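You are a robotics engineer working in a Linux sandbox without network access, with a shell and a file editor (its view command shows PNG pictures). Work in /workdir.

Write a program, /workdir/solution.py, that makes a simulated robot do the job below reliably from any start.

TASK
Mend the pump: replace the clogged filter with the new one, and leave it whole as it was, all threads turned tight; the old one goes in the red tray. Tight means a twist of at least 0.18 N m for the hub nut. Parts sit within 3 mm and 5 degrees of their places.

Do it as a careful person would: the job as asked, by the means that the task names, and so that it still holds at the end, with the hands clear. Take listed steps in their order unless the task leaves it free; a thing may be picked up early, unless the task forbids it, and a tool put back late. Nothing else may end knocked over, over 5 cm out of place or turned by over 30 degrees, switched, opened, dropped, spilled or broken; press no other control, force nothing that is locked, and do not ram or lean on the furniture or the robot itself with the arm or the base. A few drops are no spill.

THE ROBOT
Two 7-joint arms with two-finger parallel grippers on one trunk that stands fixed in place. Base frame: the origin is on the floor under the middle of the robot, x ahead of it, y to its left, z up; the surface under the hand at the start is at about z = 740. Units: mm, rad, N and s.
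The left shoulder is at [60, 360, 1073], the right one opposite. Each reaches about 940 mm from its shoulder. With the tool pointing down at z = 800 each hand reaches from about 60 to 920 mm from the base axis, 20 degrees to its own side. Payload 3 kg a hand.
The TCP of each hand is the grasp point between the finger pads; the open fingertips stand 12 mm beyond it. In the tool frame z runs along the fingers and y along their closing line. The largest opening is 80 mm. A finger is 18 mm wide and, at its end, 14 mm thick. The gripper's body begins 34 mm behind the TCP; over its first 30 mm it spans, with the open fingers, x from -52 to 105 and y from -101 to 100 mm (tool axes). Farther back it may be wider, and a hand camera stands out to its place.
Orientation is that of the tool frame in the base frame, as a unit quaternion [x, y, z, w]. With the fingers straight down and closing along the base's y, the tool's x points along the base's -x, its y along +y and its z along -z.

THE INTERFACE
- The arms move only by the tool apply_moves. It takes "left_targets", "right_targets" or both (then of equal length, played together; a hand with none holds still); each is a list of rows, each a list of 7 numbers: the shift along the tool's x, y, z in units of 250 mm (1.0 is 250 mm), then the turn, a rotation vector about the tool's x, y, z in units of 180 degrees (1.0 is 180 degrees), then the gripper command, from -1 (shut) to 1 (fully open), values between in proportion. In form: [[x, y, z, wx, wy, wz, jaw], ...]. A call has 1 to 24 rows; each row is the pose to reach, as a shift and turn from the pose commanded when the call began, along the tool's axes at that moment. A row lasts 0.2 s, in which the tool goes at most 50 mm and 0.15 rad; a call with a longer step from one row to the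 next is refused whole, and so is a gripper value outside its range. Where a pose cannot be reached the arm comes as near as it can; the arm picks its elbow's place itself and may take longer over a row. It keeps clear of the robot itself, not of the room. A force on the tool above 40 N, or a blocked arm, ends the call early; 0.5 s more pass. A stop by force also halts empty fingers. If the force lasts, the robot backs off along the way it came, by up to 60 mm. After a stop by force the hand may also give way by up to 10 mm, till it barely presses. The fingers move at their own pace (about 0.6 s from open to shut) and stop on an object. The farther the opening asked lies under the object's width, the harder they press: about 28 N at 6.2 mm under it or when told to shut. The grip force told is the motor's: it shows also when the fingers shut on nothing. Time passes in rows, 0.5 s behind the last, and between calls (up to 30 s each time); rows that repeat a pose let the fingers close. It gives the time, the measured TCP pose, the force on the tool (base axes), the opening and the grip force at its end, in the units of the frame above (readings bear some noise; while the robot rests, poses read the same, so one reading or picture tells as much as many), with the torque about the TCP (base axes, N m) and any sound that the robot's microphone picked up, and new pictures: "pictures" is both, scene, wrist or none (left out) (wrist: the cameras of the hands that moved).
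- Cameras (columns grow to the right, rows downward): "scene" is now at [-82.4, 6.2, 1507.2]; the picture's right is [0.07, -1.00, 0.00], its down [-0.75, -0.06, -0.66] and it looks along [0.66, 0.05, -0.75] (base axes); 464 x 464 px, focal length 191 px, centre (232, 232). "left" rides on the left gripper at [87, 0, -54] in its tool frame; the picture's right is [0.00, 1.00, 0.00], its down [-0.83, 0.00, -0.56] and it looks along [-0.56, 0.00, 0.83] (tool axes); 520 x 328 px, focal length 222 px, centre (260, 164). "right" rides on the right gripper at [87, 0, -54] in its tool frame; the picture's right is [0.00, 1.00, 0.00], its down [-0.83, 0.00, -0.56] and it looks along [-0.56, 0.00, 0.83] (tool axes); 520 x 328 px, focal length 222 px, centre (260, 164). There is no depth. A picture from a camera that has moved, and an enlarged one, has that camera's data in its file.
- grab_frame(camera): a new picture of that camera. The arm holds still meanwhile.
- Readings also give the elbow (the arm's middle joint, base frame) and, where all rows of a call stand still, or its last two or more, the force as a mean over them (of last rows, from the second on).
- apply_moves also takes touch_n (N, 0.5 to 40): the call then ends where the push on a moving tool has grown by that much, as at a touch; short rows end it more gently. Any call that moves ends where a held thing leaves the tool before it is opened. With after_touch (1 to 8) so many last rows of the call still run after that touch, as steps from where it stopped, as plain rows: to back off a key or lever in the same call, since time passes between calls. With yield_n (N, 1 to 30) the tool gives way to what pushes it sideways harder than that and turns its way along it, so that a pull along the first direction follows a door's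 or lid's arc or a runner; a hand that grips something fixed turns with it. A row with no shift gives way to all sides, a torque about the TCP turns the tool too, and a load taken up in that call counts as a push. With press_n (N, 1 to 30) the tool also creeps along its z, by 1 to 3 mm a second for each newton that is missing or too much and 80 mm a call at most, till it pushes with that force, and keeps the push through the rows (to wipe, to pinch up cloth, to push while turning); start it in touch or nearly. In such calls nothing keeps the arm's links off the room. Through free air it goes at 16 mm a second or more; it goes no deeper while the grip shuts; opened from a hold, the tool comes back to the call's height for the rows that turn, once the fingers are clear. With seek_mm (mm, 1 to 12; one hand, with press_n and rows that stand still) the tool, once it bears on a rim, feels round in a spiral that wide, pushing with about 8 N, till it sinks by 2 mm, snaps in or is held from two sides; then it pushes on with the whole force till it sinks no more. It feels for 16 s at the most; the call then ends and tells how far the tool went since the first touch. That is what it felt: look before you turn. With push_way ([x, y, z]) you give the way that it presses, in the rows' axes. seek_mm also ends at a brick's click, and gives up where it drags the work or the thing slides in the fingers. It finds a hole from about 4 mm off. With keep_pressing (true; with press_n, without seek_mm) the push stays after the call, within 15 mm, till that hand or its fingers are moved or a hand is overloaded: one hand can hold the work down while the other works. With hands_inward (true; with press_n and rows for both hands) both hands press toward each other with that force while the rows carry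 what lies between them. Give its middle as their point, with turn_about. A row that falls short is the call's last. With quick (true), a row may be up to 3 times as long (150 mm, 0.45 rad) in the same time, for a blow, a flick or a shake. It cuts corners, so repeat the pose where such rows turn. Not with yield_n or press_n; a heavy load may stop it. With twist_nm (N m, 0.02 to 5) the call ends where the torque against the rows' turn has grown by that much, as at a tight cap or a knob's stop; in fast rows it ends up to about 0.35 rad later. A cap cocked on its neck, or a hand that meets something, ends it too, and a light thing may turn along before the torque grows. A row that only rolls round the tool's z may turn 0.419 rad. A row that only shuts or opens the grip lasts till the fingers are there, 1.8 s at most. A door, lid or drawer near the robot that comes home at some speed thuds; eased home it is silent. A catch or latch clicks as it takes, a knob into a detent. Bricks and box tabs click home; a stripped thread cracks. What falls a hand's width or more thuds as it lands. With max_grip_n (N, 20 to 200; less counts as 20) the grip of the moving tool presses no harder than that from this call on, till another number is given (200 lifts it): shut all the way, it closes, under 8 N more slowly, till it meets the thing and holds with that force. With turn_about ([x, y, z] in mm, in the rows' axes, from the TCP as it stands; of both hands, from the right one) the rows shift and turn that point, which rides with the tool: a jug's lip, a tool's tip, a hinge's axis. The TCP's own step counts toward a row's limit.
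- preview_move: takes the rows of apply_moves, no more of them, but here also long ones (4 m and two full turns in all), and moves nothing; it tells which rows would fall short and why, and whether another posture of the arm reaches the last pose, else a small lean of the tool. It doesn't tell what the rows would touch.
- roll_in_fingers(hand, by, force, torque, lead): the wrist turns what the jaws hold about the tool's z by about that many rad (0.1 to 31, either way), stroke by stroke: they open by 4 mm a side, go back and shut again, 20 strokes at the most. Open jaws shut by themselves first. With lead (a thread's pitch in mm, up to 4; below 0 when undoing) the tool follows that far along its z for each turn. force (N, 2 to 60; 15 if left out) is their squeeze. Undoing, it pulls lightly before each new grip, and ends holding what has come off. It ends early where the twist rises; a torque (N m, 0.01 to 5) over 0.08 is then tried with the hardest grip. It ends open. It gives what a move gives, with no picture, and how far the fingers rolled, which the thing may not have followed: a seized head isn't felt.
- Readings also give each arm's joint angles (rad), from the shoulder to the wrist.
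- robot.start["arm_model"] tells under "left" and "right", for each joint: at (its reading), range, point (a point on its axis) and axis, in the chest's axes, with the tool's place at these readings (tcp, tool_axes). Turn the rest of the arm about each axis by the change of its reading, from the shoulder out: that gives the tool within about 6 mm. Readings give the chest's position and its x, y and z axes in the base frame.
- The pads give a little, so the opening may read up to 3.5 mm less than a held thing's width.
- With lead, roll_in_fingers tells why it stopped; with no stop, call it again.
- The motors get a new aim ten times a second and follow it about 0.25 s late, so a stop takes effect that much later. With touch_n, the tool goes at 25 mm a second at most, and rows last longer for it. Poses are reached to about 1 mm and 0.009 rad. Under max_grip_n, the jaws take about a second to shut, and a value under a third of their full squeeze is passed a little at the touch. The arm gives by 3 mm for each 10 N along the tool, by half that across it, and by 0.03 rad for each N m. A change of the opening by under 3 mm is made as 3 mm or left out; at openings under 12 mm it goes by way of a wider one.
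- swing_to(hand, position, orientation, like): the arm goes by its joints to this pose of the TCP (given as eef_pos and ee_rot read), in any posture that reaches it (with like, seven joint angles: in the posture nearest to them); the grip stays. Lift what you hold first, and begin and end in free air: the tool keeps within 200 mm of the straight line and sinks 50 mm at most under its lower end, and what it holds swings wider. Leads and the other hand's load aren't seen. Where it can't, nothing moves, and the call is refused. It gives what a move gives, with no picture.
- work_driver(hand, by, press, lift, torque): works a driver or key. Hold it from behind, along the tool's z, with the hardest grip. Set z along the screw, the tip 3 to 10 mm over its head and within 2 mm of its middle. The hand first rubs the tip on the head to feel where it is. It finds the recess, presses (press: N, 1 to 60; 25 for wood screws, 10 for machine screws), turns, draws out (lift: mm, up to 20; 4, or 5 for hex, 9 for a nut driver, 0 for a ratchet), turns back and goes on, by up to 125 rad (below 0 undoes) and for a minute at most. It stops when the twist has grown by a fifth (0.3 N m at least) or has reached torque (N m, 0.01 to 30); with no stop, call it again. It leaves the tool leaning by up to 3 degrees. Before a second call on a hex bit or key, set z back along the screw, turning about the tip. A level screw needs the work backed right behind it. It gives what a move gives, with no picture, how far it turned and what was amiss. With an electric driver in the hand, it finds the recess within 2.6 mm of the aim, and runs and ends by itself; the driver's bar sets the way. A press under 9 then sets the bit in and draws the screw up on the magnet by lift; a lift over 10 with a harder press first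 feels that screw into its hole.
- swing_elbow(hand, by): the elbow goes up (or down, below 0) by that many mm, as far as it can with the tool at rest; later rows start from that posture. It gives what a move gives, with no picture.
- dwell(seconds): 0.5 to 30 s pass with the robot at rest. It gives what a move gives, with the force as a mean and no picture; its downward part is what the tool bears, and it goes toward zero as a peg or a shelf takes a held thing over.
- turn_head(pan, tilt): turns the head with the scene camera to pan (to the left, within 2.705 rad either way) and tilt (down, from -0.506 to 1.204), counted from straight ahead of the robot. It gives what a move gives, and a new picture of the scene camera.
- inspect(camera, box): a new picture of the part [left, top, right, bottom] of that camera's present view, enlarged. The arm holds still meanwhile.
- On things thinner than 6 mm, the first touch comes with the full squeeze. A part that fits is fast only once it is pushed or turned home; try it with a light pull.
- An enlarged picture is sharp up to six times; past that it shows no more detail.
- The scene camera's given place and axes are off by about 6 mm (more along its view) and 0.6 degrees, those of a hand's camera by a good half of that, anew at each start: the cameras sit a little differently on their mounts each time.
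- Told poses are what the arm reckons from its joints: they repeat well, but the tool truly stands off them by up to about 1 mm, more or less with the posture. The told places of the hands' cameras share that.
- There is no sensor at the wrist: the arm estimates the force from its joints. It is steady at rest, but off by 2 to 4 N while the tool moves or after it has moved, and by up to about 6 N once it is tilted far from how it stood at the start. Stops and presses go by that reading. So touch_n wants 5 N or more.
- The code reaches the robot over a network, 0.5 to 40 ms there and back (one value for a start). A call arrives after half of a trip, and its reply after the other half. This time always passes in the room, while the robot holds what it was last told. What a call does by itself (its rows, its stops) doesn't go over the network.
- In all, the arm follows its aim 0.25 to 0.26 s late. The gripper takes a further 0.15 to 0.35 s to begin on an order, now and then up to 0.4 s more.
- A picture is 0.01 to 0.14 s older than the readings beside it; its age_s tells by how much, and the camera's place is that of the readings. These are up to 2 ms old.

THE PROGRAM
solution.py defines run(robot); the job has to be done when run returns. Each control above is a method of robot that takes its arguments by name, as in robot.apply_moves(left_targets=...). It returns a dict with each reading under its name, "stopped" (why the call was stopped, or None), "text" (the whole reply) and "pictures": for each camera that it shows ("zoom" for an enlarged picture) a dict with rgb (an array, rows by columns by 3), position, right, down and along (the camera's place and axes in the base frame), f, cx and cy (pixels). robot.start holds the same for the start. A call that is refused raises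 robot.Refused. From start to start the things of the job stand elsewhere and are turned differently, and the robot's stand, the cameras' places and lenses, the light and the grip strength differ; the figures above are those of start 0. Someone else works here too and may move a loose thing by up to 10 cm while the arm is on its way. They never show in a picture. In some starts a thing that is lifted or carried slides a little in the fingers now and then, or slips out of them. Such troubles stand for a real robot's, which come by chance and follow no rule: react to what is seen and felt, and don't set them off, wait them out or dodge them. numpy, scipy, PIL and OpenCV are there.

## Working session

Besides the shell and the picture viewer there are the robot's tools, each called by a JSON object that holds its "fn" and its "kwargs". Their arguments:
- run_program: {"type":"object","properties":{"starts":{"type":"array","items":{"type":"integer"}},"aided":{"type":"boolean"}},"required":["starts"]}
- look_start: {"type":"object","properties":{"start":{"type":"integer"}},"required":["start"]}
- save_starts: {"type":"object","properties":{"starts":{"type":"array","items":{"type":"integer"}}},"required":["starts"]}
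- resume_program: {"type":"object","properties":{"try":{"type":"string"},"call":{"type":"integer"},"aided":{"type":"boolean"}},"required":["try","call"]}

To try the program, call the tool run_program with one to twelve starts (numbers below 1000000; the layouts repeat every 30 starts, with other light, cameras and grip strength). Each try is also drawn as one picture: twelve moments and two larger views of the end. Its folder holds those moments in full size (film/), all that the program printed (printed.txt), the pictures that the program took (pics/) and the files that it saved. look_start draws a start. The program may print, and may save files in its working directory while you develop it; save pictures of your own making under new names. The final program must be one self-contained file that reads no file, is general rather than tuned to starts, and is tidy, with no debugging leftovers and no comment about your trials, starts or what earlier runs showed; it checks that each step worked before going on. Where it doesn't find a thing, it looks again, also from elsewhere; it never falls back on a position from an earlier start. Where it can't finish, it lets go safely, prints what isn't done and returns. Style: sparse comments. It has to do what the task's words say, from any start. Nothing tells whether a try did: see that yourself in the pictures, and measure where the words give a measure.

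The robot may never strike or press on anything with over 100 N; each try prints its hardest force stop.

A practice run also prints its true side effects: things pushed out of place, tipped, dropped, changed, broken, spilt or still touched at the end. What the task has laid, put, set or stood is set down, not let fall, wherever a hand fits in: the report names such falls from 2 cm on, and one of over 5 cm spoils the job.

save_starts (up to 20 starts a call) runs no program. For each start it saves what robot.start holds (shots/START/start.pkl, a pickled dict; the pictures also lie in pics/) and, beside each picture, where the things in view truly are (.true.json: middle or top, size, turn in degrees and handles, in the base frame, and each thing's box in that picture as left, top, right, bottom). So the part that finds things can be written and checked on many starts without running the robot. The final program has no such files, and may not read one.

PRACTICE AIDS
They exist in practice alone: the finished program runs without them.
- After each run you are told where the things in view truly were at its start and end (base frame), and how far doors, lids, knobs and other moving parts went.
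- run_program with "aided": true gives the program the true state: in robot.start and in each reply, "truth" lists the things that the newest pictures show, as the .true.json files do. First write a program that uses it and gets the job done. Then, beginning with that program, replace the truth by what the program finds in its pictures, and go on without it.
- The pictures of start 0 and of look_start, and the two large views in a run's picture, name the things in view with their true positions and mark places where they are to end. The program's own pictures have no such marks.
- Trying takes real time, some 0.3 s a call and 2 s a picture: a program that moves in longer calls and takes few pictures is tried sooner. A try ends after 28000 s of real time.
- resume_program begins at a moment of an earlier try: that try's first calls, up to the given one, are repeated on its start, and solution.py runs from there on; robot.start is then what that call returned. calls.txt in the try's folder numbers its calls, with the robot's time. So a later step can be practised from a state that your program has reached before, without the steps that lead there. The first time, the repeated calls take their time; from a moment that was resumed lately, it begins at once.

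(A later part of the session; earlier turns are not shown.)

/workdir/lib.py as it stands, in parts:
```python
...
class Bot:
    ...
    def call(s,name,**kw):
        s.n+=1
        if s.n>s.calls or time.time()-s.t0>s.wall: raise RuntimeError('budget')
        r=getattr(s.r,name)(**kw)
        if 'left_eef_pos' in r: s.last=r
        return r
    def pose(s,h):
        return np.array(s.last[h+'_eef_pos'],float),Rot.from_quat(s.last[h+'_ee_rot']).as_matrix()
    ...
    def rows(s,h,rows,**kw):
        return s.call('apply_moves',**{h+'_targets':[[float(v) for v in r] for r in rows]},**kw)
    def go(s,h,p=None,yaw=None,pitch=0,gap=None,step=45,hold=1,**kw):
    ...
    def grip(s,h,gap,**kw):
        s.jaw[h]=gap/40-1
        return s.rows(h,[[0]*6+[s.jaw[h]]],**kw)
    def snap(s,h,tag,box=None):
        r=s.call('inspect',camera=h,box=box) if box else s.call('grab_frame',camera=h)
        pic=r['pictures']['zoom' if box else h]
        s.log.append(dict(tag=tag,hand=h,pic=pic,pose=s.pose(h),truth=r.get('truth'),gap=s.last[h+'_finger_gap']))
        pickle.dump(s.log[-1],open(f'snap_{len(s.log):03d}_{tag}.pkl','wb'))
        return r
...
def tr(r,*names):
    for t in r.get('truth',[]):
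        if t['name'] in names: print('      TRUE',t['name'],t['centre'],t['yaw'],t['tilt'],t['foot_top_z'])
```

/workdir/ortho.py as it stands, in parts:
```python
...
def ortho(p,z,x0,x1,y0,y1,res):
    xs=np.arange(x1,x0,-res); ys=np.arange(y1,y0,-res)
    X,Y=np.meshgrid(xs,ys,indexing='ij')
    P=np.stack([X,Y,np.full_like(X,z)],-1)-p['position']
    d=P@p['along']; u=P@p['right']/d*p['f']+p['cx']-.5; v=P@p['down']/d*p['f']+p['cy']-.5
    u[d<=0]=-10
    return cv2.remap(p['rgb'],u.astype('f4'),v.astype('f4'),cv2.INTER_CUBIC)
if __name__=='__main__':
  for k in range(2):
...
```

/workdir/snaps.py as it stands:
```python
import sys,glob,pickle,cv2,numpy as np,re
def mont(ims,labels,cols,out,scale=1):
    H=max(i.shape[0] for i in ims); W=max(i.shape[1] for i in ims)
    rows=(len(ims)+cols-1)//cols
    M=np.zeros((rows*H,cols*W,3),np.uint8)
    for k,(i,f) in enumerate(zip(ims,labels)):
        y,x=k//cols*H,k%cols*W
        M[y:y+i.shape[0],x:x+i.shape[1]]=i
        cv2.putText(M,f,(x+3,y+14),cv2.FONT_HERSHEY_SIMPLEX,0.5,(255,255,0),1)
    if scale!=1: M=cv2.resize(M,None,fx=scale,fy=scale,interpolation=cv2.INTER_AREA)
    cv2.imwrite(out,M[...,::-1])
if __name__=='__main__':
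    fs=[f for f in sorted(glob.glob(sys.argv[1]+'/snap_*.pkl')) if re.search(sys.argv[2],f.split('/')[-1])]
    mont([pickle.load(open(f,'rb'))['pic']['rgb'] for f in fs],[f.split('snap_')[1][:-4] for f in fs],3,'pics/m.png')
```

View /workdir/pics/m.png

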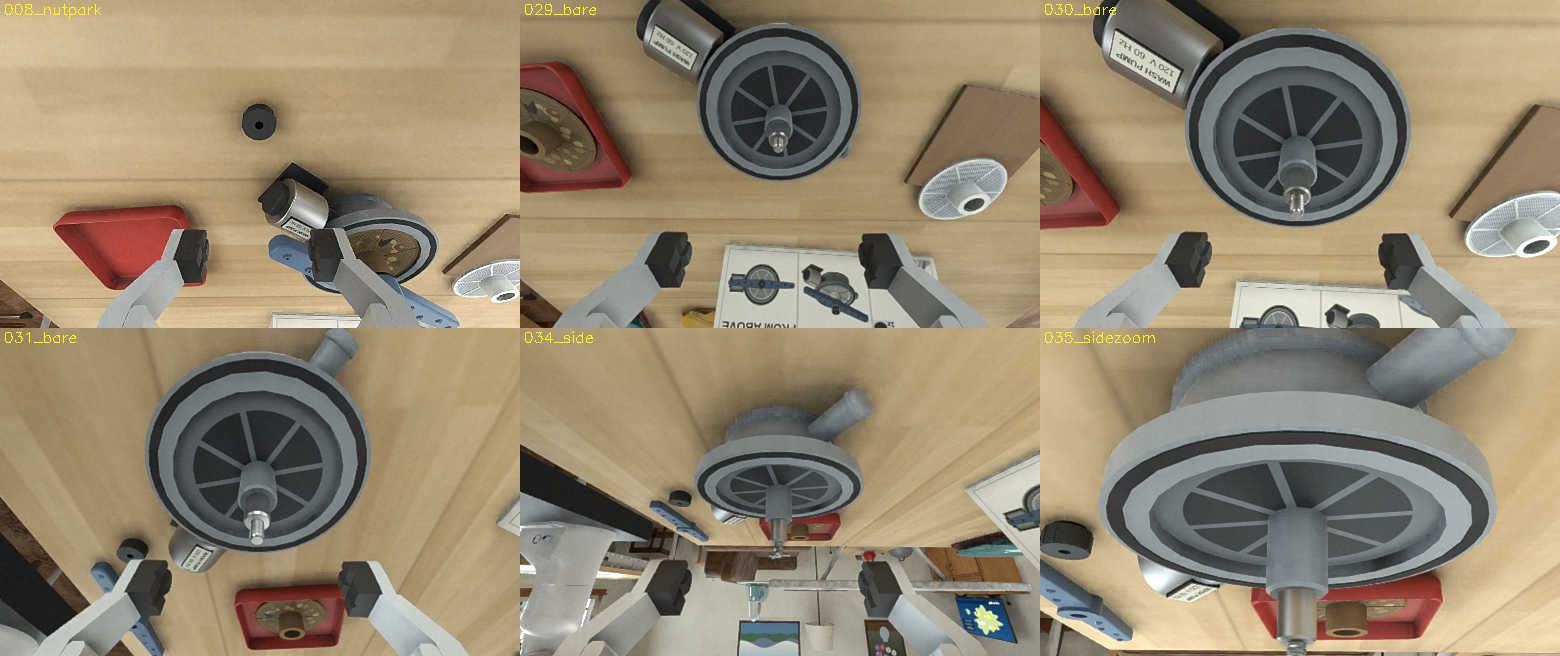

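```bash
cd /workdir; cat > meas.py <<'E'
import pickle,glob,numpy as np,cv2
from scipy.spatial.transform import Rotation as Rot
from scipy.ndimage import map_coordinates,gaussian_filter1d
from scipy.optimize import least_squares
np.set_printoptions(precision=2,suppress=True,linewidth=160)
def load(run,pat): return [pickle.load(open(f,'rb')) for f in sorted(glob.glob(f'runs/{run}/snap_{pat}.pkl'))]
def cam(pic,m):
    R=np.array([pic['right'],pic['down'],pic['along']]).T
    return pic['position']+R@m[:3],R@Rot.from_rotvec(m[3:]/100).as_matrix()
def proj(pic,m,P):
    p,R=cam(pic,m); q=(P-p)@R
    return q[...,:2]/q[...,2:]*pic['f']+[pic['cx']-.5,pic['cy']-.5]
def back(pic,m,uv,z):
    p,R=cam(pic,m); d=np.concatenate([(uv-[pic['cx']-.5,pic['cy']-.5])/pic['f'],np.ones(uv.shape[:-1]+(1,))],-1)@R.T
    return p+d*((z-p[2])/d[...,2])[...,None]
def edges(pic,m,c,r,z,pol,w):
    g=pic['rgb'].astype(float).mean(2)
    a=np.linspace(0,2*np.pi,120,endpoint=False); s=np.arange(-w,w+.01,.1)
    P=np.stack([c[0]+np.cos(a)[:,None]*(r+s),c[1]+np.sin(a)[:,None]*(r+s),np.full((len(a),len(s)),z)],-1)
    uv=proj(pic,m,P); v=map_coordinates(g,[uv[...,1],uv[...,0]],order=1,cval=np.nan)
    d=gaussian_filter1d(v,5,axis=1,order=1)*pol
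    ok=np.isfinite(d).all(1); d[~ok]=0; k=d.argmax(1); st=d.max(1)
    ok&=(k>2)&(k<len(s)-3)&(st>.5*np.percentile(st,70))
    return uv[np.arange(len(a)),k][ok]
def ortho(pic,m,c,z,half,res):
    t=np.arange(-half,half,res); X,Y=np.meshgrid(c[0]-t,c[1]-t,indexing='ij')
    uv=proj(pic,m,np.stack([X,Y,np.full_like(X,z)],-1)).astype('f4')
    return cv2.remap(pic['rgb'],uv[...,0],uv[...,1],cv2.INTER_CUBIC)
if __name__=='__main__':
  for S in (load('009_start0','*_bare')+load('009_start0','*_side*'),load('008_start0','*_whole')+load('009_start0','*_old')+load('009_start0','*_arm')):
    x=np.array([0,0,0,0,0,0,596,35,804,79.5,72.5])
    for w in(6,4,3,2):
        E=[(s['pic'],i,edges(s['pic'],x[:6],x[6:8],x[9+i],x[8],pol,w)) for s in S for i,pol in enumerate((1,-1))]
        f=lambda x:np.concatenate([np.linalg.norm(back(p,x[:6],uv,x[8])[:,:2]-x[6:8],axis=1)-x[9+i] for p,i,uv in E]+[x[:6]*.03])
        r=least_squares(f,x,loss='cauchy',f_scale=.4); x=r.x
        print(x,np.median(abs(r.fun)),len(r.fun))
    print([round(float(np.median(np.linalg.norm(back(p,x[:6],uv,x[8])[:,:2]-x[6:8],axis=1)-x[9+i])),2) for p,i,uv in E])
E
python3 meas.py
```

```text
[  1.93  -1.92   0.61  -0.21   0.    -0.76 596.85  35.19 799.57  78.52  72.11] 0.15983960677688458 1509
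[  1.9   -2.3    0.47  -0.36   0.01  -0.71 596.84  35.2  799.43  78.63  72.19] 0.16175826287519612 1559
[  1.9   -2.38   0.46  -0.38   0.01  -0.69 596.84  35.2  799.39  78.65  72.21] 0.1781380519482738 1562
[  1.9   -2.35   0.46  -0.38   0.01  -0.69 596.84  35.2  799.41  78.64  72.2 ] 0.1817188353849133 1561
[-0.1, 0.1, 0.0, 0.08, -0.01, 0.03, -0.01, -0.0, -0.1, 0.1, 0.09, -0.19, 0.21, -0.41]
[ -9.9    7.15 -16.28  -0.16   6.78  -8.56 595.14  34.76 815.85  78.77  72.27] 0.16457741761261246 1364
[-10.78   9.51 -19.49  -0.19   7.32  -9.28 595.14  34.74 820.03  78.68  72.18] 0.16713852194811096 1350
[-10.28   8.97 -18.87  -0.18   7.01  -8.85 595.15  34.75 819.1   78.73  72.23] 0.1691372347691953 1343
[-10.84   9.64 -19.76  -0.2    7.36  -9.34 595.14  34.74 820.27  78.71  72.21] 0.1649656252629299 1342
[-0.12, 0.01, -0.11, -0.11, -0.01, -0.08, 0.01, 0.01, 0.04, 0.17, 0.01, -0.09, 0.02, 0.01]
```

```bash
cd /workdir; cat > meas2.py <<'E'
from meas import *
from snaps import mont
S=load('008_start0','*_whole')+load('009_start0','*_old')+load('009_start0','*_arm')+load('009_start0','008_nutpark')+load('004_start0','none')
x=np.array([0,0,0,0,0,0,596,35,799.6,78.65,72.2])
for w in(6,4,3,2):
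    E=[(s['pic'],i,edges(s['pic'],x[:6],x[6:8],x[9+i],x[8],pol,w)) for s in S for i,pol in enumerate((1,-1))]
    f=lambda x:np.concatenate([np.linalg.norm(back(p,x[:6],uv,x[8])[:,:2]-x[6:8],axis=1)-x[9+i] for p,i,uv in E]+[x[:6]*.03,[(x[8]-799.6)*30]])
    r=least_squares(f,x,loss='cauchy',f_scale=.4); x=r.x
print(x)
mR=x[:6]; cR=x[6:8]; mL=np.array([1.9,-2.35,.46,-.38,.01,-.69]); cL=np.array([596.84,35.2])
ims=[];lab=[]
def add(s,m,c,z,half,name):
    res=half/250; im=ortho(s['pic'],m,c,z,half,res).copy()
    for k in range(-int(half//5),int(half//5)+1):
        q=int(round(250+k*5/res)); L=8 if k%2==0 else 4
        cv2.line(im,(q,250-L),(q,250+L),(255,0,0),1); cv2.line(im,(250-L,q),(250+L,q),(255,0,0),1)
    ims.append(im); lab.append(f'{name} z={z}')
add(load('009_start0','010_armzoom')[0],mR,cR,847,25,'arm')
add(load('009_start0','021_oldzoom')[0],mR,cR,825,25,'old')
add(load('009_start0','021_oldzoom')[0],mR,cR,797,70,'old')
add(load('008_start0','002_whole')[0],mR,cR,866,25,'nut')
add(load('009_start0','030_bare')[0],mL,cL,799.6,90,'bare')
add(load('008_start0','001_whole')[0],mR,cR,844,160,'arm')
mont(ims,lab,3,'pics/m.png')
E
python3 meas2.py
```

```text
[ -0.3   -2.76  -3.78  -0.38   0.73   0.65 595.09  34.83 799.6   79.04  72.49]
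```

View /workdir/pics/m.png

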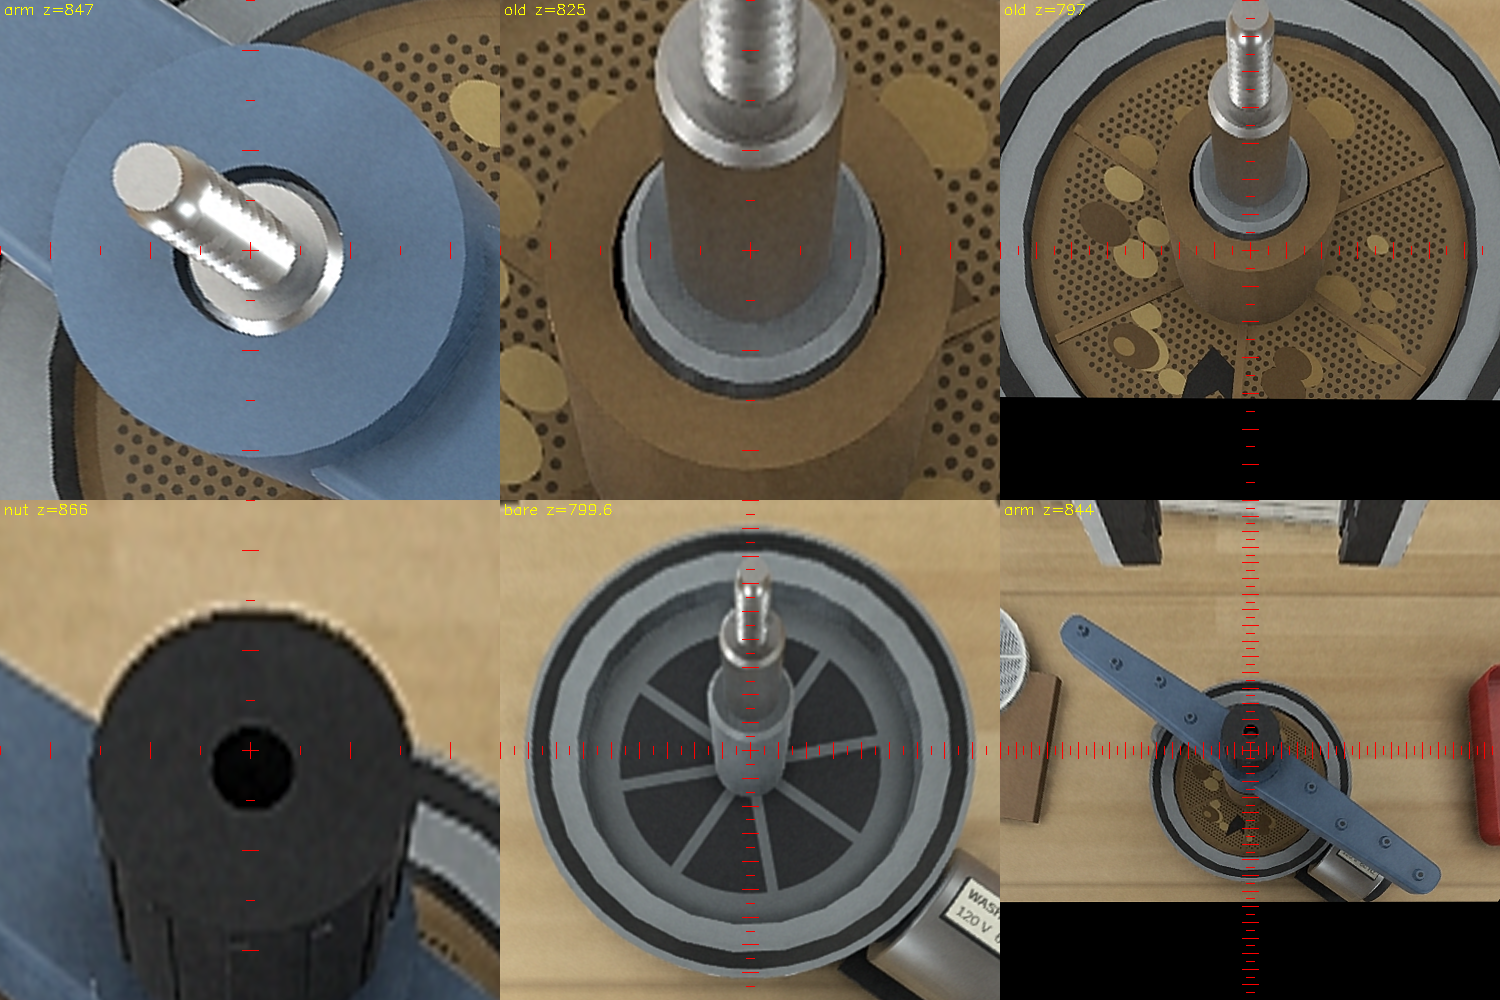

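```bash
cd /workdir; tail -1 runs/009_start0/calls.txt; cat > solution.py <<'E'
import sys; sys.path.insert(0,'/workdir')
from lib import *
def run(robot):
    b=Bot(robot,calls=140); h='left'
    Z=np.array([0,0,1.])
    def st(tag,*names,box=None):
        r=b.last; print(tag,r['time_s'],(r['stopped'] or '')[:60],r[h+'_eef_pos'],'F',r[h+'_contact_force'],'Tz',r[h+'_wrist_torque'][2],'gap',r[h+'_finger_gap'])
        tr(b.snap(h,tag,box),*names)
    N,A,F='hub nut','blue spray arm','new filter'
    f=np.array([736.8,318.2,0]); c=np.array([596.84,35.2,0])
    b.go(h,f+900*Z,0,gap=66); st('new',F)
    b.go(h,f+830*Z,0); st('new',F)
    b.go(h,f+777*Z,0,step=10,touch_n=8); b.grip(h,0); st('newgrip',F)
    b.go(h,f+840*Z,0); st('newup',F)
    b.go(h,f+910*Z,0); st('newup',F)
    b.go(h,c+910*Z,0.4); st('newhover',F)
    b.go(h,c+905*Z+[1.5,0,0],0.4); st('newhover',F)
    b.go(h,c+830*Z+[1.5,0,0],0.4,step=4,touch_n=8); st('newin',F)
    b.grip(h,52); st('newrel',F)
    b.go(h,c+890*Z,0.4); st('newdone',F)
    b.go(h,[520,380,1000],0)
    h='right'; c=np.array([595.1,34.8,0]); ya=np.radians(55)
    b.go(h,[369.5,-280,900],np.pi/2,gap=62)
    b.go(h,[369.5,-280,753.5],np.pi/2,step=20); b.grip(h,0); st('armgrip',A)
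    b.go(h,[369.5,-280,900],np.pi/2)
    b.go(h,c+885*Z+[0,1.5,0],ya); st('armhover',A)
    b.go(h,c+836*Z+[0,1.5,0],ya,step=4,touch_n=8); st('armin',A)
    b.grip(h,56); st('armrel',A)
    b.go(h,c+900*Z,ya); st('armdone',A)
    n=np.array([430.2,-99,0])
    b.go(h,n+900*Z,0,gap=52)
    b.go(h,n+754*Z,0,step=20); b.grip(h,0); st('nutgrip',N)
    b.go(h,n+900*Z,0)
    b.go(h,c+885*Z,3.9); st('nuthover',N)
    for off in ([1.5,0,0],[0,1,0],[0,0,0]):
        b.go(h,c+880*Z+off,3.9); b.go(h,c+880*Z+off,3.9)
        b.go(h,c+862*Z+off,3.9,step=2,touch_n=6); st('nutin',N)
    print('wall',time.time()-b.t0)
E
```

```text
143 183.3 s apply_moves
```

{"fn": "resume_program", "kwargs": {"try": "runs/009_start0", "call": 143, "aided": true}}

```text
start 0: the program ran to its end; ended at 243 s after 55 calls; force stops 0; side effects: dwp arm is still touched; dwp nut is still touched; picture: runs/010_start0/film.png
truly, at the start (base frame, mm): dishwasher pump middle [585.0, 19.0, 801.0], turned -125.0 degrees; new filter middle [736.0, 318.0, 763.0], turned 151.0 degrees; blue spray arm middle [596.0, 35.0, 838.0], turned -125.0 degrees; hub nut middle [596.0, 35.0, 857.0], turned -125.0 degrees; clogged filter middle [596.0, 35.0, 809.0], turned -125.0 degrees; dwp scrap top [642.0, -278.0, 744.0], turned -85.0 degrees; red tray middle [642.0, -278.0, 752.0], turned -85.0 degrees; spare part board middle [662.0, 315.0, 744.0], turned -99.0 degrees
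truly, at the end (base frame, mm): dishwasher pump middle [585.0, 19.0, 801.0], turned -125.0 degrees; new filter middle [597.0, 36.0, 832.0], turned 176.0 degrees; blue spray arm middle [599.0, 39.0, 857.0], turned -118.0 degrees; hub nut middle [587.0, 27.0, 883.0], turned 79.0 degrees; clogged filter middle [644.0, -278.0, 759.0], turned -125.0 degrees; dwp scrap top [642.0, -278.0, 744.0], turned -85.0 degrees; spare part board middle [662.0, 315.0, 744.0], turned -99.0 degrees; red tray middle [642.0, -278.0, 752.0], turned -85.0 degrees; pump leaflet middle [996.0, 132.0, 873.0], turned -95.0 degrees
 -0.03 gap 39.9
      TRUE new filter [737.0, 317.0, 897.0] 151.0 0 [881.0, 913.0]
newhover 195.4  [598.0, 34.9, 909.7] F [-1.0, -1.4, -0.8] Tz 0.07 gap 39.9
      TRUE new filter [597.0, 35.0, 897.0] 174.0 0 [881.0, 912.0]
newhover 196.4  [597.6, 36.1, 904.6] F [-0.4, -1.2, 0.7] Tz 0.06 gap 39.9
      TRUE new filter [597.0, 36.0, 892.0] 174.0 0 [876.0, 907.0]
newin 199.9 stopped in row 15 (left hand): the force on the tool changed [597.7, 35.2, 854.0] F [0.5, -0.8, 1.3] Tz 0.11 gap 39.9
      TRUE new filter [597.0, 35.0, 841.0] 175.0 2 [823.0, 859.0]
newrel 201.0  [598.2, 35.0, 854.1] F [-0.4, -1.3, 1.4] Tz 0.15 gap 51.7
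      TRUE new filter [597.0, 35.0, 841.0] 175.0 2 [823.0, 859.0]
newdone 201.9  [596.8, 35.5, 890.5] F [0.0, -2.4, 0.1] Tz 0.12 gap 51.7
      TRUE new filter [597.0, 35.0, 841.0] 175.0 2 [823.0, 859.0]
armgrip 211.6  [369.2, -279.9, 753.3] F [-2.2, 1.1, 7.6] Tz -0.04 gap 42.2
      TRUE blue spray arm [370.0, -280.0, 750.0] -90.0 0 [740.0, 759.0]
armhover 215.7  [594.1, 37.5, 884.7] F [-0.6, 0.3, -1.0] Tz -0.06 gap 42.2
      TRUE blue spray arm [594.0, 37.0, 881.0] -124.0 1 [870.0, 892.0]
armin 217.6 stopped in row 7 (right hand): the force on the tool changed [594.4, 37.3, 869.5] F [0.7, 0.7, -0.2] Tz 0.06 gap 42.2
      TRUE blue spray arm [595.0, 37.0, 866.0] -124.0 0 [856.0, 876.0]
armrel 218.7  [594.4, 37.3, 869.5] F [0.8, 0.9, -0.4] Tz 0.06 gap 55.9
      TRUE blue spray arm [595.0, 37.0, 866.0] -124.0 0 [856.0, 876.0]
armdone 219.6  [595.3, 34.3, 899.9] F [0.9, 0.3, -1.0] Tz -0.08 gap 55.9
      TRUE blue spray arm [595.0, 37.0, 866.0] -124.0 0 [856.0, 876.0]
nutgrip 225.9  [430.3, -97.3, 753.6] F [1.1, 1.5, -1.9] Tz -0.06 gap 32.3
      TRUE hub nut [431.0, -97.0, 750.0] -173.0 0 [740.0, 759.0]
nuthover 234.2  [593.3, 32.6, 890.7] F [-13.9, -10.9, 14.1] Tz -0.14 gap 30.4
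      TRUE hub nut [588.0, 27.0, 890.0] 68.0 26 [872.0, 908.0]
nutin 237.3 stopped in row 4 (right hand): the force on the tool changed [598.0, 36.7, 879.1] F [0.4, 1.1, -0.2] Tz -0.09 gap 30.4
      TRUE hub nut [590.0, 29.0, 883.0] 79.0 56 [860.0, 906.0]
nutin 240.2 stopped in row 3 (right hand): the force on the tool changed [595.3, 36.2, 879.4] F [0.7, 0.3, -2.5] Tz -0.08 gap 30.4
      TRUE hub nut [587.0, 28.0, 883.0] 79.0 56 [860.0, 906.0]
nutin 243.2 stopped in row 3 (right hand): the force on the tool changed [595.0, 35.2, 879.3] F [0.6, -0.2, 0.6] Tz -0.1 gap 30.4
      TRUE hub nut [587.0, 27.0, 883.0] 79.0 56 [860.0, 906.0]
wall 66.28487372398376
```

```bash
cd /workdir; D=$(ls -d runs/* | tail -1); echo $D; tail -1 $D/calls.txt; cut -c1-200 $D/printed.txt | head -24; python3 snaps.py $D '002|004|007|008|010|012|015|016|017'
```

```text
runs/010_start0
198 243.2 s grab_frame
new 185.1  [736.6, 318.5, 899.9] F [-0.1, -1.4, -0.1] Tz 0.01 gap 66.1
      TRUE new filter [736.0, 318.0, 763.0] 151.0 0 [748.0, 779.0]
new 186.2  [737.1, 318.3, 830.4] F [-0.3, -0.9, -0.7] Tz 0.03 gap 66.1
      TRUE new filter [736.0, 318.0, 763.0] 151.0 0 [748.0, 779.0]
newgrip 190.7  [736.3, 318.2, 776.5] F [-0.4, -2.2, 2.4] Tz 0.21 gap 39.9
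      TRUE new filter [736.0, 318.0, 764.0] 151.0 0 [748.0, 779.0]
newup 191.8  [736.5, 318.0, 840.1] F [-0.6, -0.9, 0.5] Tz 0.03 gap 39.9
      TRUE new filter [737.0, 317.0, 827.0] 151.0 0 [811.0, 843.0]
newup 192.9  [736.8, 317.5, 910.0] F [0.3, -1.5, -0.8] Tz -0.03 gap 39.9
      TRUE new filter [737.0, 317.0, 897.0] 151.0 0 [881.0, 913.0]
newhover 195.4  [598.0, 34.9, 909.7] F [-1.0, -1.4, -0.8] Tz 0.07 gap 39.9
      TRUE new filter [597.0, 35.0, 897.0] 174.0 0 [881.0, 912.0]
newhover 196.4  [597.6, 36.1, 904.6] F [-0.4, -1.2, 0.7] Tz 0.06 gap 39.9
      TRUE new filter [597.0, 36.0, 892.0] 174.0 0 [876.0, 907.0]
newin 199.9 stopped in row 15 (left hand): the force on the tool changed [597.7, 35.2, 854.0] F [0.5, -0.8, 1.3] Tz 0.11 gap 39.9
      TRUE new filter [597.0, 35.0, 841.0] 175.0 2 [823.0, 859.0]
newrel 201.0  [598.2, 35.0, 854.1] F [-0.4, -1.3, 1.4] Tz 0.15 gap 51.7
      TRUE new filter [597.0, 35.0, 841.0] 175.0 2 [823.0, 859.0]
newdone 201.9  [596.8, 35.5, 890.5] F [0.0, -2.4, 0.1] Tz 0.12 gap 51.7
      TRUE new filter [597.0, 35.0, 841.0] 175.0 2 [823.0, 859.0]
armgrip 211.6  [369.2, -279.9, 753.3] F [-2.2, 1.1, 7.6] Tz -0.04 gap 42.2
      TRUE blue spray arm [370.0, -280.0, 750.0] -90.0 0 [740.0, 759.0]
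armhover 215.7  [594.1, 37.5, 884.7] F [-0.6, 0.3, -1.0] Tz -0.06 gap 42.2
      TRUE blue spray arm [594.0, 37.0, 881.0] -124.0 1 [870.0, 892.0]
```

View /workdir/pics/m.png

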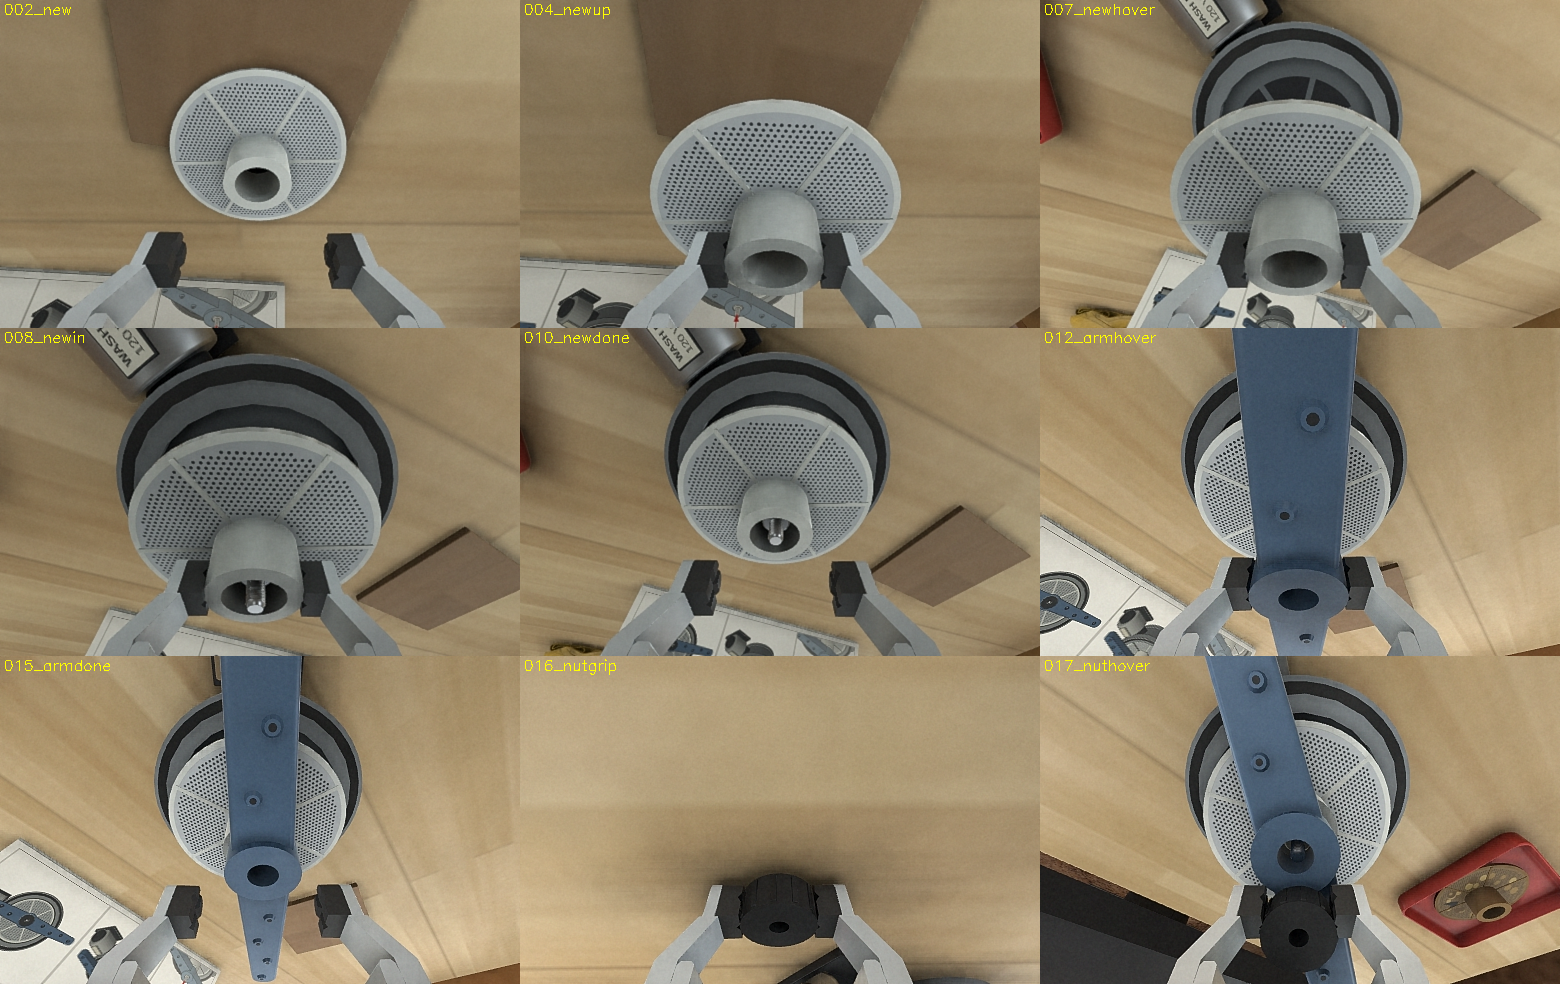

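```bash
cd /workdir; grep -n -m2 "199.9" runs/010_start0/calls.txt; cat > solution.py <<'E'
import sys; sys.path.insert(0,'/workdir')
from lib import *
def run(robot):
    b=Bot(robot,calls=140); h='left'
    Z=np.array([0,0,1.])
    def st(tag,*names,box=None):
        r=b.last; print(tag,r['time_s'],(r['stopped'] or '')[:200],r[h+'_eef_pos'],'F',r[h+'_contact_force'],'Tz',r[h+'_wrist_torque'][2],'gap',r[h+'_finger_gap'])
        ex=[(k,v) for k,v in r.items() if not k.startswith(('left_','right_','chest','head','text','pictures','truth','time_s','stopped','left joints','right joints'))]
        if ex: print('     ',ex)
        tr(b.snap(h,tag,box),*names)
    def seek(mm=3,n=6): b.rows(h,[[0]*6+[-1]]*3,press_n=n,seek_mm=mm)
    N,A,F='hub nut','blue spray arm','new filter'
    c=np.array([596.84,35.2,0])
    seek(); st('newseek',F)
    if b.pose(h)[0][2]>835: return
    b.grip(h,52); st('newrel',F)
    b.go(h,c+890*Z,0.4); st('newdone',F)
    b.go(h,[520,380,1000],0)
    h='right'; c=np.array([595.1,34.8,0]); ya=np.radians(55)
    b.go(h,[369.5,-280,900],np.pi/2,gap=62)
    b.go(h,[369.5,-280,755],np.pi/2,step=20); b.grip(h,0); st('armgrip',A)
    b.go(h,[369.5,-280,900],np.pi/2)
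    b.go(h,c+885*Z+[0,1.5,0],ya); st('armhover',A)
    b.go(h,c+836*Z+[0,1.5,0],ya,step=4,touch_n=6); st('armin',A)
    if b.pose(h)[0][2]>848: seek(); st('armseek',A)
    if b.pose(h)[0][2]>848: return
    b.grip(h,56); st('armrel',A)
    b.go(h,c+900*Z,ya); st('armdone',A)
    n=np.array([430.2,-99,0])
    b.go(h,n+900*Z,0,gap=52)
    b.go(h,n+754*Z,0,step=20); b.grip(h,0); st('nutgrip',N)
    b.go(h,n+900*Z,0)
    b.go(h,c+900*Z,3.9); st('nuthover',N)
    off=[1.5,0,0]
    b.go(h,c+882*Z+off,3.9); b.go(h,c+882*Z+off,3.9); st('nuthover',N)
    b.go(h,c+862*Z+off,3.9,step=2,touch_n=6); st('nutin',N)
    if b.pose(h)[0][2]>872: seek(); st('nutseek',N)
    if b.pose(h)[0][2]>872: return
    S=4.8; z=b.pose(h)[0][2]
    for i in range(5):
        r=b.rows(h,[[0,0,1.25*S/6.283*(k+1)/12/250,0,0,S*(k+1)/12/np.pi,-1] for k in range(12)],twist_nm=0.25); st('turn',N,A)
        b.grip(h,46)
        r=b.rows(h,[[0,0,0,0,0,-S*(k+1)/12/np.pi,b.jaw[h]] for k in range(12)])
        b.go(h,c+(z-(i+1)*.95)*Z,3.9,hold=0); b.grip(h,0)
    print('wall',time.time()-b.t0)
E
```

```text
159:159 199.9 s apply_moves
160:160 199.9 s grab_frame
```

{"fn": "resume_program", "kwargs": {"try": "runs/010_start0", "call": 159, "aided": true}}

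```text
start 0: the program ran to its end; ended at 208 s after 2 calls; force stops 0; side effects: dwp filter is still touched; picture: runs/011_start0/film.png
truly, at the start (base frame, mm): dishwasher pump middle [585.0, 19.0, 801.0], turned -125.0 degrees; new filter middle [736.0, 318.0, 763.0], turned 151.0 degrees; blue spray arm middle [596.0, 35.0, 838.0], turned -125.0 degrees; hub nut middle [596.0, 35.0, 857.0], turned -125.0 degrees; clogged filter middle [596.0, 35.0, 809.0], turned -125.0 degrees; dwp scrap top [642.0, -278.0, 744.0], turned -85.0 degrees; red tray middle [642.0, -278.0, 752.0], turned -85.0 degrees; spare part board middle [662.0, 315.0, 744.0], turned -99.0 degrees
truly, at the end (base frame, mm): dishwasher pump middle [585.0, 19.0, 801.0], turned -125.0 degrees; new filter middle [596.0, 36.0, 838.0], turned 177.0 degrees; blue spray arm middle [370.0, -280.0, 750.0], turned -90.0 degrees; hub nut middle [431.0, -100.0, 749.0], turned -173.0 degrees; clogged filter middle [644.0, -278.0, 759.0], turned -125.0 degrees; dwp scrap top [642.0, -278.0, 744.0], turned -85.0 degrees; spare part board middle [662.0, 315.0, 744.0], turned -99.0 degrees; red tray middle [642.0, -278.0, 752.0], turned -85.0 degrees; pump leaflet middle [996.0, 132.0, 873.0], turned -95.0 degrees
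newseek 208.1 stopped in row 3 (left hand): it sank and bears again, or is held from two sides; the commanded pose is now the measured one [595.7, 36.1, 850.7] F [1.5, -1.5, 0.4] Tz 0.16 gap 38.8
      [('the left tool went since the first touch', [-2.1, 0.9, -3.3])]
      TRUE new filter [596.0, 36.0, 838.0] 177.0 0 [822.0, 854.0]
```

```bash
cd /workdir; D=$(ls -d runs/* | tail -1); echo $D; tail -1 $D/calls.txt; cut -c1-400 $D/printed.txt | head -14
```

```text
runs/011_start0
161 208.1 s grab_frame
newseek 208.1 stopped in row 3 (left hand): it sank and bears again, or is held from two sides; the commanded pose is now the measured one [595.7, 36.1, 850.7] F [1.5, -1.5, 0.4] Tz 0.16 gap 38.8
      [('the left tool went since the first touch', [-2.1, 0.9, -3.3])]
      TRUE new filter [596.0, 36.0, 838.0] 177.0 0 [822.0, 854.0]
```

```bash
cd /workdir; python3 - <<'E'
s=open('solution.py').read()
s=s.replace("    N,A,F=","""    def down(z,name):
        for k in range(4):
            p,R=b.pose(h); n=max(1,int((p[2]-z)/4)+1)
            b.rows(h,[[0,0,(p[2]-z)*(i+1)/n/250,0,0,0,-1] for i in range(n)],touch_n=9); st('down',name)
            if not b.last['stopped']: return True
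            if b.pose(h)[0][2]<z+7: return True
            seek(3,10); st('seek',name)
            if b.pose(h)[0][2]<z+7: return True
    N,A,F=""")
s=s.replace("    seek(); st('newseek',F)\n","    down(830,F)\n")
s=s.replace("""    b.go(h,c+836*Z+[0,1.5,0],ya,step=4,touch_n=6); st('armin',A)
    if b.pose(h)[0][2]>848: seek(); st('armseek',A)
""","    down(840,A)\n")
s=s.replace("""    b.go(h,c+862*Z+off,3.9,step=2,touch_n=6); st('nutin',N)
    if b.pose(h)[0][2]>872: seek(); st('nutseek',N)
""","    down(864,N)\n")
open('solution.py','w').write(s)
E
```

```text
(no output)
```

{"fn": "resume_program", "kwargs": {"try": "runs/011_start0", "call": 160, "aided": true}}

```text
start 0: the program ran to its end; ended at 348 s after 79 calls; force stops 0; side effects: dwp nut is still touched; picture: runs/012_start0/film.png
truly, at the start (base frame, mm): dishwasher pump middle [585.0, 19.0, 801.0], turned -125.0 degrees; new filter middle [736.0, 318.0, 763.0], turned 151.0 degrees; blue spray arm middle [596.0, 35.0, 838.0], turned -125.0 degrees; hub nut middle [596.0, 35.0, 857.0], turned -125.0 degrees; clogged filter middle [596.0, 35.0, 809.0], turned -125.0 degrees; dwp scrap top [642.0, -278.0, 744.0], turned -85.0 degrees; red tray middle [642.0, -278.0, 752.0], turned -85.0 degrees; spare part board middle [662.0, 315.0, 744.0], turned -99.0 degrees
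truly, at the end (base frame, mm): dishwasher pump middle [585.0, 19.0, 801.0], turned -125.0 degrees; new filter middle [596.0, 35.0, 815.0], turned 172.0 degrees; blue spray arm middle [596.0, 35.0, 840.0], turned -133.0 degrees; hub nut middle [596.0, 35.0, 859.0], turned 114.0 degrees; clogged filter middle [644.0, -278.0, 759.0], turned -125.0 degrees; dwp scrap top [642.0, -278.0, 744.0], turned -85.0 degrees; spare part board middle [662.0, 315.0, 744.0], turned -99.0 degrees; red tray middle [642.0, -278.0, 752.0], turned -85.0 degrees; pump leaflet middle [996.0, 132.0, 873.0], turned -95.0 degrees
3.3, 847.9] F [0.3, 1.6, -1.9] Tz -0.07 gap 41.8
      TRUE blue spray arm [596.0, 34.0, 843.0] -124.0 1 [832.0, 854.0]
seek 279.5 stopped in row 3 (right hand): it sank and bears again, or is held from two sides; the commanded pose is now the measured one [594.4, 33.1, 846.3] F [1.2, 2.6, -1.2] Tz -0.1 gap 41.8
      [('the right tool went since the first touch', [-0.9, -0.7, -1.1])]
      TRUE blue spray arm [596.0, 34.0, 841.0] -124.0 1 [830.0, 853.0]
armrel 280.6  [594.3, 33.1, 846.2] F [0.1, 1.7, -1.4] Tz -0.09 gap 55.9
      TRUE blue spray arm [595.0, 34.0, 841.0] -124.0 1 [830.0, 853.0]
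armdone 281.8  [594.6, 34.8, 900.3] F [-0.1, -0.7, -1.1] Tz -0.06 gap 55.9
      TRUE blue spray arm [595.0, 34.0, 841.0] -124.0 1 [830.0, 853.0]
nutgrip 287.6  [430.2, -99.3, 754.2] F [0.7, 1.3, -3.2] Tz 0.06 gap 32.3
      TRUE hub nut [431.0, -99.0, 750.0] -173.0 0 [740.0, 759.0]
nuthover 295.9  [595.7, 34.2, 899.9] F [-0.7, -0.5, -2.2] Tz -0.08 gap 32.3
      TRUE hub nut [596.0, 34.0, 894.0] 50.0 1 [885.0, 904.0]
nuthover 297.7  [596.3, 34.6, 882.0] F [0.1, 1.5, -0.6] Tz -0.08 gap 32.3
      TRUE hub nut [596.0, 34.0, 876.0] 50.0 1 [867.0, 886.0]
down 299.5 stopped in row 5 (right hand): the force on the tool changed by as much as was asked; the commanded pose now lies on the row's line, as far along as the tool got [595.9, 35.2, 869.6] F [0.4, 1.5, -0.3] Tz -0.04 gap 31.9
      TRUE hub nut [596.0, 35.0, 864.0] 51.0 0 [855.0, 874.0]
turn 302.4  [595.2, 35.1, 868.5] F [-1.8, 3.2, 0.4] Tz -0.02 gap 31.9
      TRUE blue spray arm [596.0, 34.0, 841.0] -124.0 1 [830.0, 853.0]
      TRUE hub nut [596.0, 35.0, 863.0] 135.0 0 [854.0, 873.0]
turn 313.2  [595.6, 34.7, 867.3] F [-1.1, 0.7, -1.2] Tz -0.08 gap 32.3
      TRUE blue spray arm [596.0, 34.0, 841.0] -124.0 1 [830.0, 853.0]
      TRUE hub nut [596.0, 35.0, 862.0] -140.0 0 [853.0, 872.0]
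turn 322.1  [596.2, 34.2, 865.9] F [3.1, 1.7, 0.6] Tz -0.13 gap 32.3
      TRUE blue spray arm [596.0, 34.0, 841.0] -124.0 1 [830.0, 853.0]
      TRUE hub nut [596.0, 35.0, 861.0] -55.0 0 [852.0, 871.0]
turn 332.0  [595.9, 34.4, 864.9] F [-0.3, -2.3, -1.0] Tz -0.11 gap 31.9
      TRUE blue spray arm [596.0, 34.0, 841.0] -125.0 0 [831.0, 851.0]
      TRUE hub nut [596.0, 35.0, 860.0] 29.0 0 [851.0, 870.0]
turn 340.9  [595.4, 35.0, 865.0] F [0.8, -3.5, -0.1] Tz -0.08 gap 31.5
      TRUE blue spray arm [596.0, 35.0, 840.0] -133.0 0 [831.0, 850.0]
      TRUE hub nut [596.0, 35.0, 859.0] 114.0 0 [850.0, 869.0]
wall 196.21650671958923
```

```bash
cd /workdir; D=$(ls -d runs/* | tail -1); echo $D; tail -1 $D/calls.txt; cut -c1-300 $D/printed.txt | head -30
```

```text
runs/012_start0
239 347.5 s apply_moves
down 209.2 stopped in row 3 (left hand): the force on the tool changed by as much as was asked; the commanded pose now lies on the row's line, as far along as the tool got [596.4, 35.3, 849.3] F [3.5, -2.5, -1.5] Tz 0.18 gap 38.8
      TRUE new filter [596.0, 35.0, 837.0] 177.0 0 [821.0, 853.0]
seek 226.2 stopped in row 3 (left hand): it sank and bears again, or is held from two sides; the commanded pose is now the measured one [595.6, 36.4, 840.6] F [1.5, -4.3, -1.0] Tz 0.03 gap 38.8
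      [('the left tool went since the first touch', [-0.6, 1.2, -8.6])]
      TRUE new filter [596.0, 36.0, 828.0] 174.0 1 [812.0, 845.0]
down 227.3 stopped in row 3 (left hand): the force on the tool changed by as much as was asked; the commanded pose now lies on the row's line, as far along as the tool got [595.8, 35.8, 839.7] F [1.6, -5.5, -2.2] Tz 0.15 gap 38.8
      TRUE new filter [596.0, 35.0, 827.0] 174.0 1 [810.0, 844.0]
seek 243.8 stopped in row 3 (left hand): it sank and bears again, or is held from two sides; the commanded pose is now the measured one [596.6, 34.5, 832.8] F [-0.4, 0.0, 1.2] Tz 0.06 gap 38.8
      [('the left tool went since the first touch', [0.7, -1.3, -7.1])]
      TRUE new filter [597.0, 34.0, 820.0] 173.0 1 [804.0, 837.0]
newrel 245.0  [596.5, 34.5, 832.7] F [0.0, -1.0, 0.2] Tz 0.09 gap 51.7
      TRUE new filter [597.0, 34.0, 820.0] 173.0 1 [804.0, 837.0]
newdone 246.1  [596.9, 34.6, 889.8] F [0.9, -1.7, 0.5] Tz 0.08 gap 51.7
      TRUE new filter [597.0, 34.0, 820.0] 173.0 1 [804.0, 837.0]
armgrip 255.8  [369.6, -281.1, 754.8] F [1.4, 0.2, 0.1] Tz -0.1 gap 41.8
      TRUE blue spray arm [370.0, -280.0, 750.0] -90.0 0 [740.0, 759.0]
armhover 259.8  [594.4, 36.3, 885.8] F [-0.1, 0.2, -0.9] Tz -0.08 gap 41.8
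      TRUE blue spray arm [596.0, 37.0, 881.0] -124.0 0 [870.0, 891.0]
down 262.1 stopped in row 9 (right hand): the force on the tool changed by as much as was asked; the commanded pose now lies on the row's line, as far along as the tool got [595.1, 36.9, 862.0] F [-1.2, 1.6, 0.8] Tz -0.06 gap 41.8
      TRUE blue spray arm [596.0, 38.0, 857.0] -124.0 0 [847.0, 867.0]
seek 267.0 stopped in row 3 (right hand): it sank and bears again, or is held from two sides; the commanded pose is now the measured one [595.5, 34.4, 849.5] F [0.7, 0.8, -1.2] Tz -0.11 gap 41.8
      [('the right tool went since the first touch', [0.2, -2.4, -12.7])]
      TRUE blue spray arm [596.0, 35.0, 845.0] -125.0 0 [834.0, 855.0]
down 268.1 stopped in row 3 (right hand): the force on the tool changed by as much as was asked; the commanded pose now lies on the row's line, as far along as the tool got [595.5, 34.6, 849.4] F [0.7, 0.9, -0.4] Tz -0.11 gap 41.8
      TRUE blue spray arm [597.0, 36.0, 844.0] -125.0 0 [834.0, 855.0]
seek 272.9 stopped in row 3 (right hand): it sank and bears again, or is held from two sides; the commanded pose is now the measured one [594.7, 33.3, 848.9] F [0.4, 0.3, -1.0] Tz -0.11 gap 41.8
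      [('the right tool went since the first touch', [-1.0, -1.5, -0.6])]
      TRUE blue spray arm [596.0, 34.0, 844.0] -124.0 1 [833.0, 855.0]
down 274.1 stopped in row 3 (right hand): the force on the tool changed by as much as was asked; the commanded pose now lies on the row's line, as far along as the tool got [594.6, 33.3, 847.9] F [0.3, 1.6, -1.9] Tz -0.07 gap 41.8
      TRUE blue spray arm [596.0, 34.0, 843.0] -124.0 1 [832.0, 854.0]
```

```bash
cd /workdir; grep -m2 "245.0" runs/012_start0/calls.txt; cp solution.py exp_reasm.py; cat > solution.py <<'E'
import sys; sys.path.insert(0,'/workdir')
from lib import *
def run(robot):
    b=Bot(robot,calls=100); h='left'
    Z=np.array([0,0,1.]); F='new filter'
    def st(tag):
        r=b.last; t=[t for t in r['truth'] if t['name']==F][0]
        print(tag,r['time_s'],(r['stopped'] or '')[:40],r[h+'_eef_pos'],'F',r[h+'_contact_force'],'T',r[h+'_wrist_torque'],'gap',r[h+'_finger_gap'],t['centre'],t['yaw'],t['tilt'],t['foot_top_z'])
    def step(dz): b.rows(h,[[0,0,-dz/250,0,0,0,b.jaw[h]]]*2,pictures='wrist'); st(f'step {dz}')
    b.snap(h,'stuck',[180,120,340,300])
    b.rows(h,[[0,0,-1/250,0,0,0,b.jaw[h]]]*2,pictures='wrist'); st('open')
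    b.grip(h,0,pictures='wrist'); st('grip')
    for i in range(8): step(2)
    for i in range(12): step(-2)
    b.grip(h,52,pictures='wrist'); st('rel')
    b.call('dwell',seconds=2); b.grip(h,52,pictures='wrist'); st('rel')
E
```

```text
169 245.0 s apply_moves
170 245.0 s grab_frame
```

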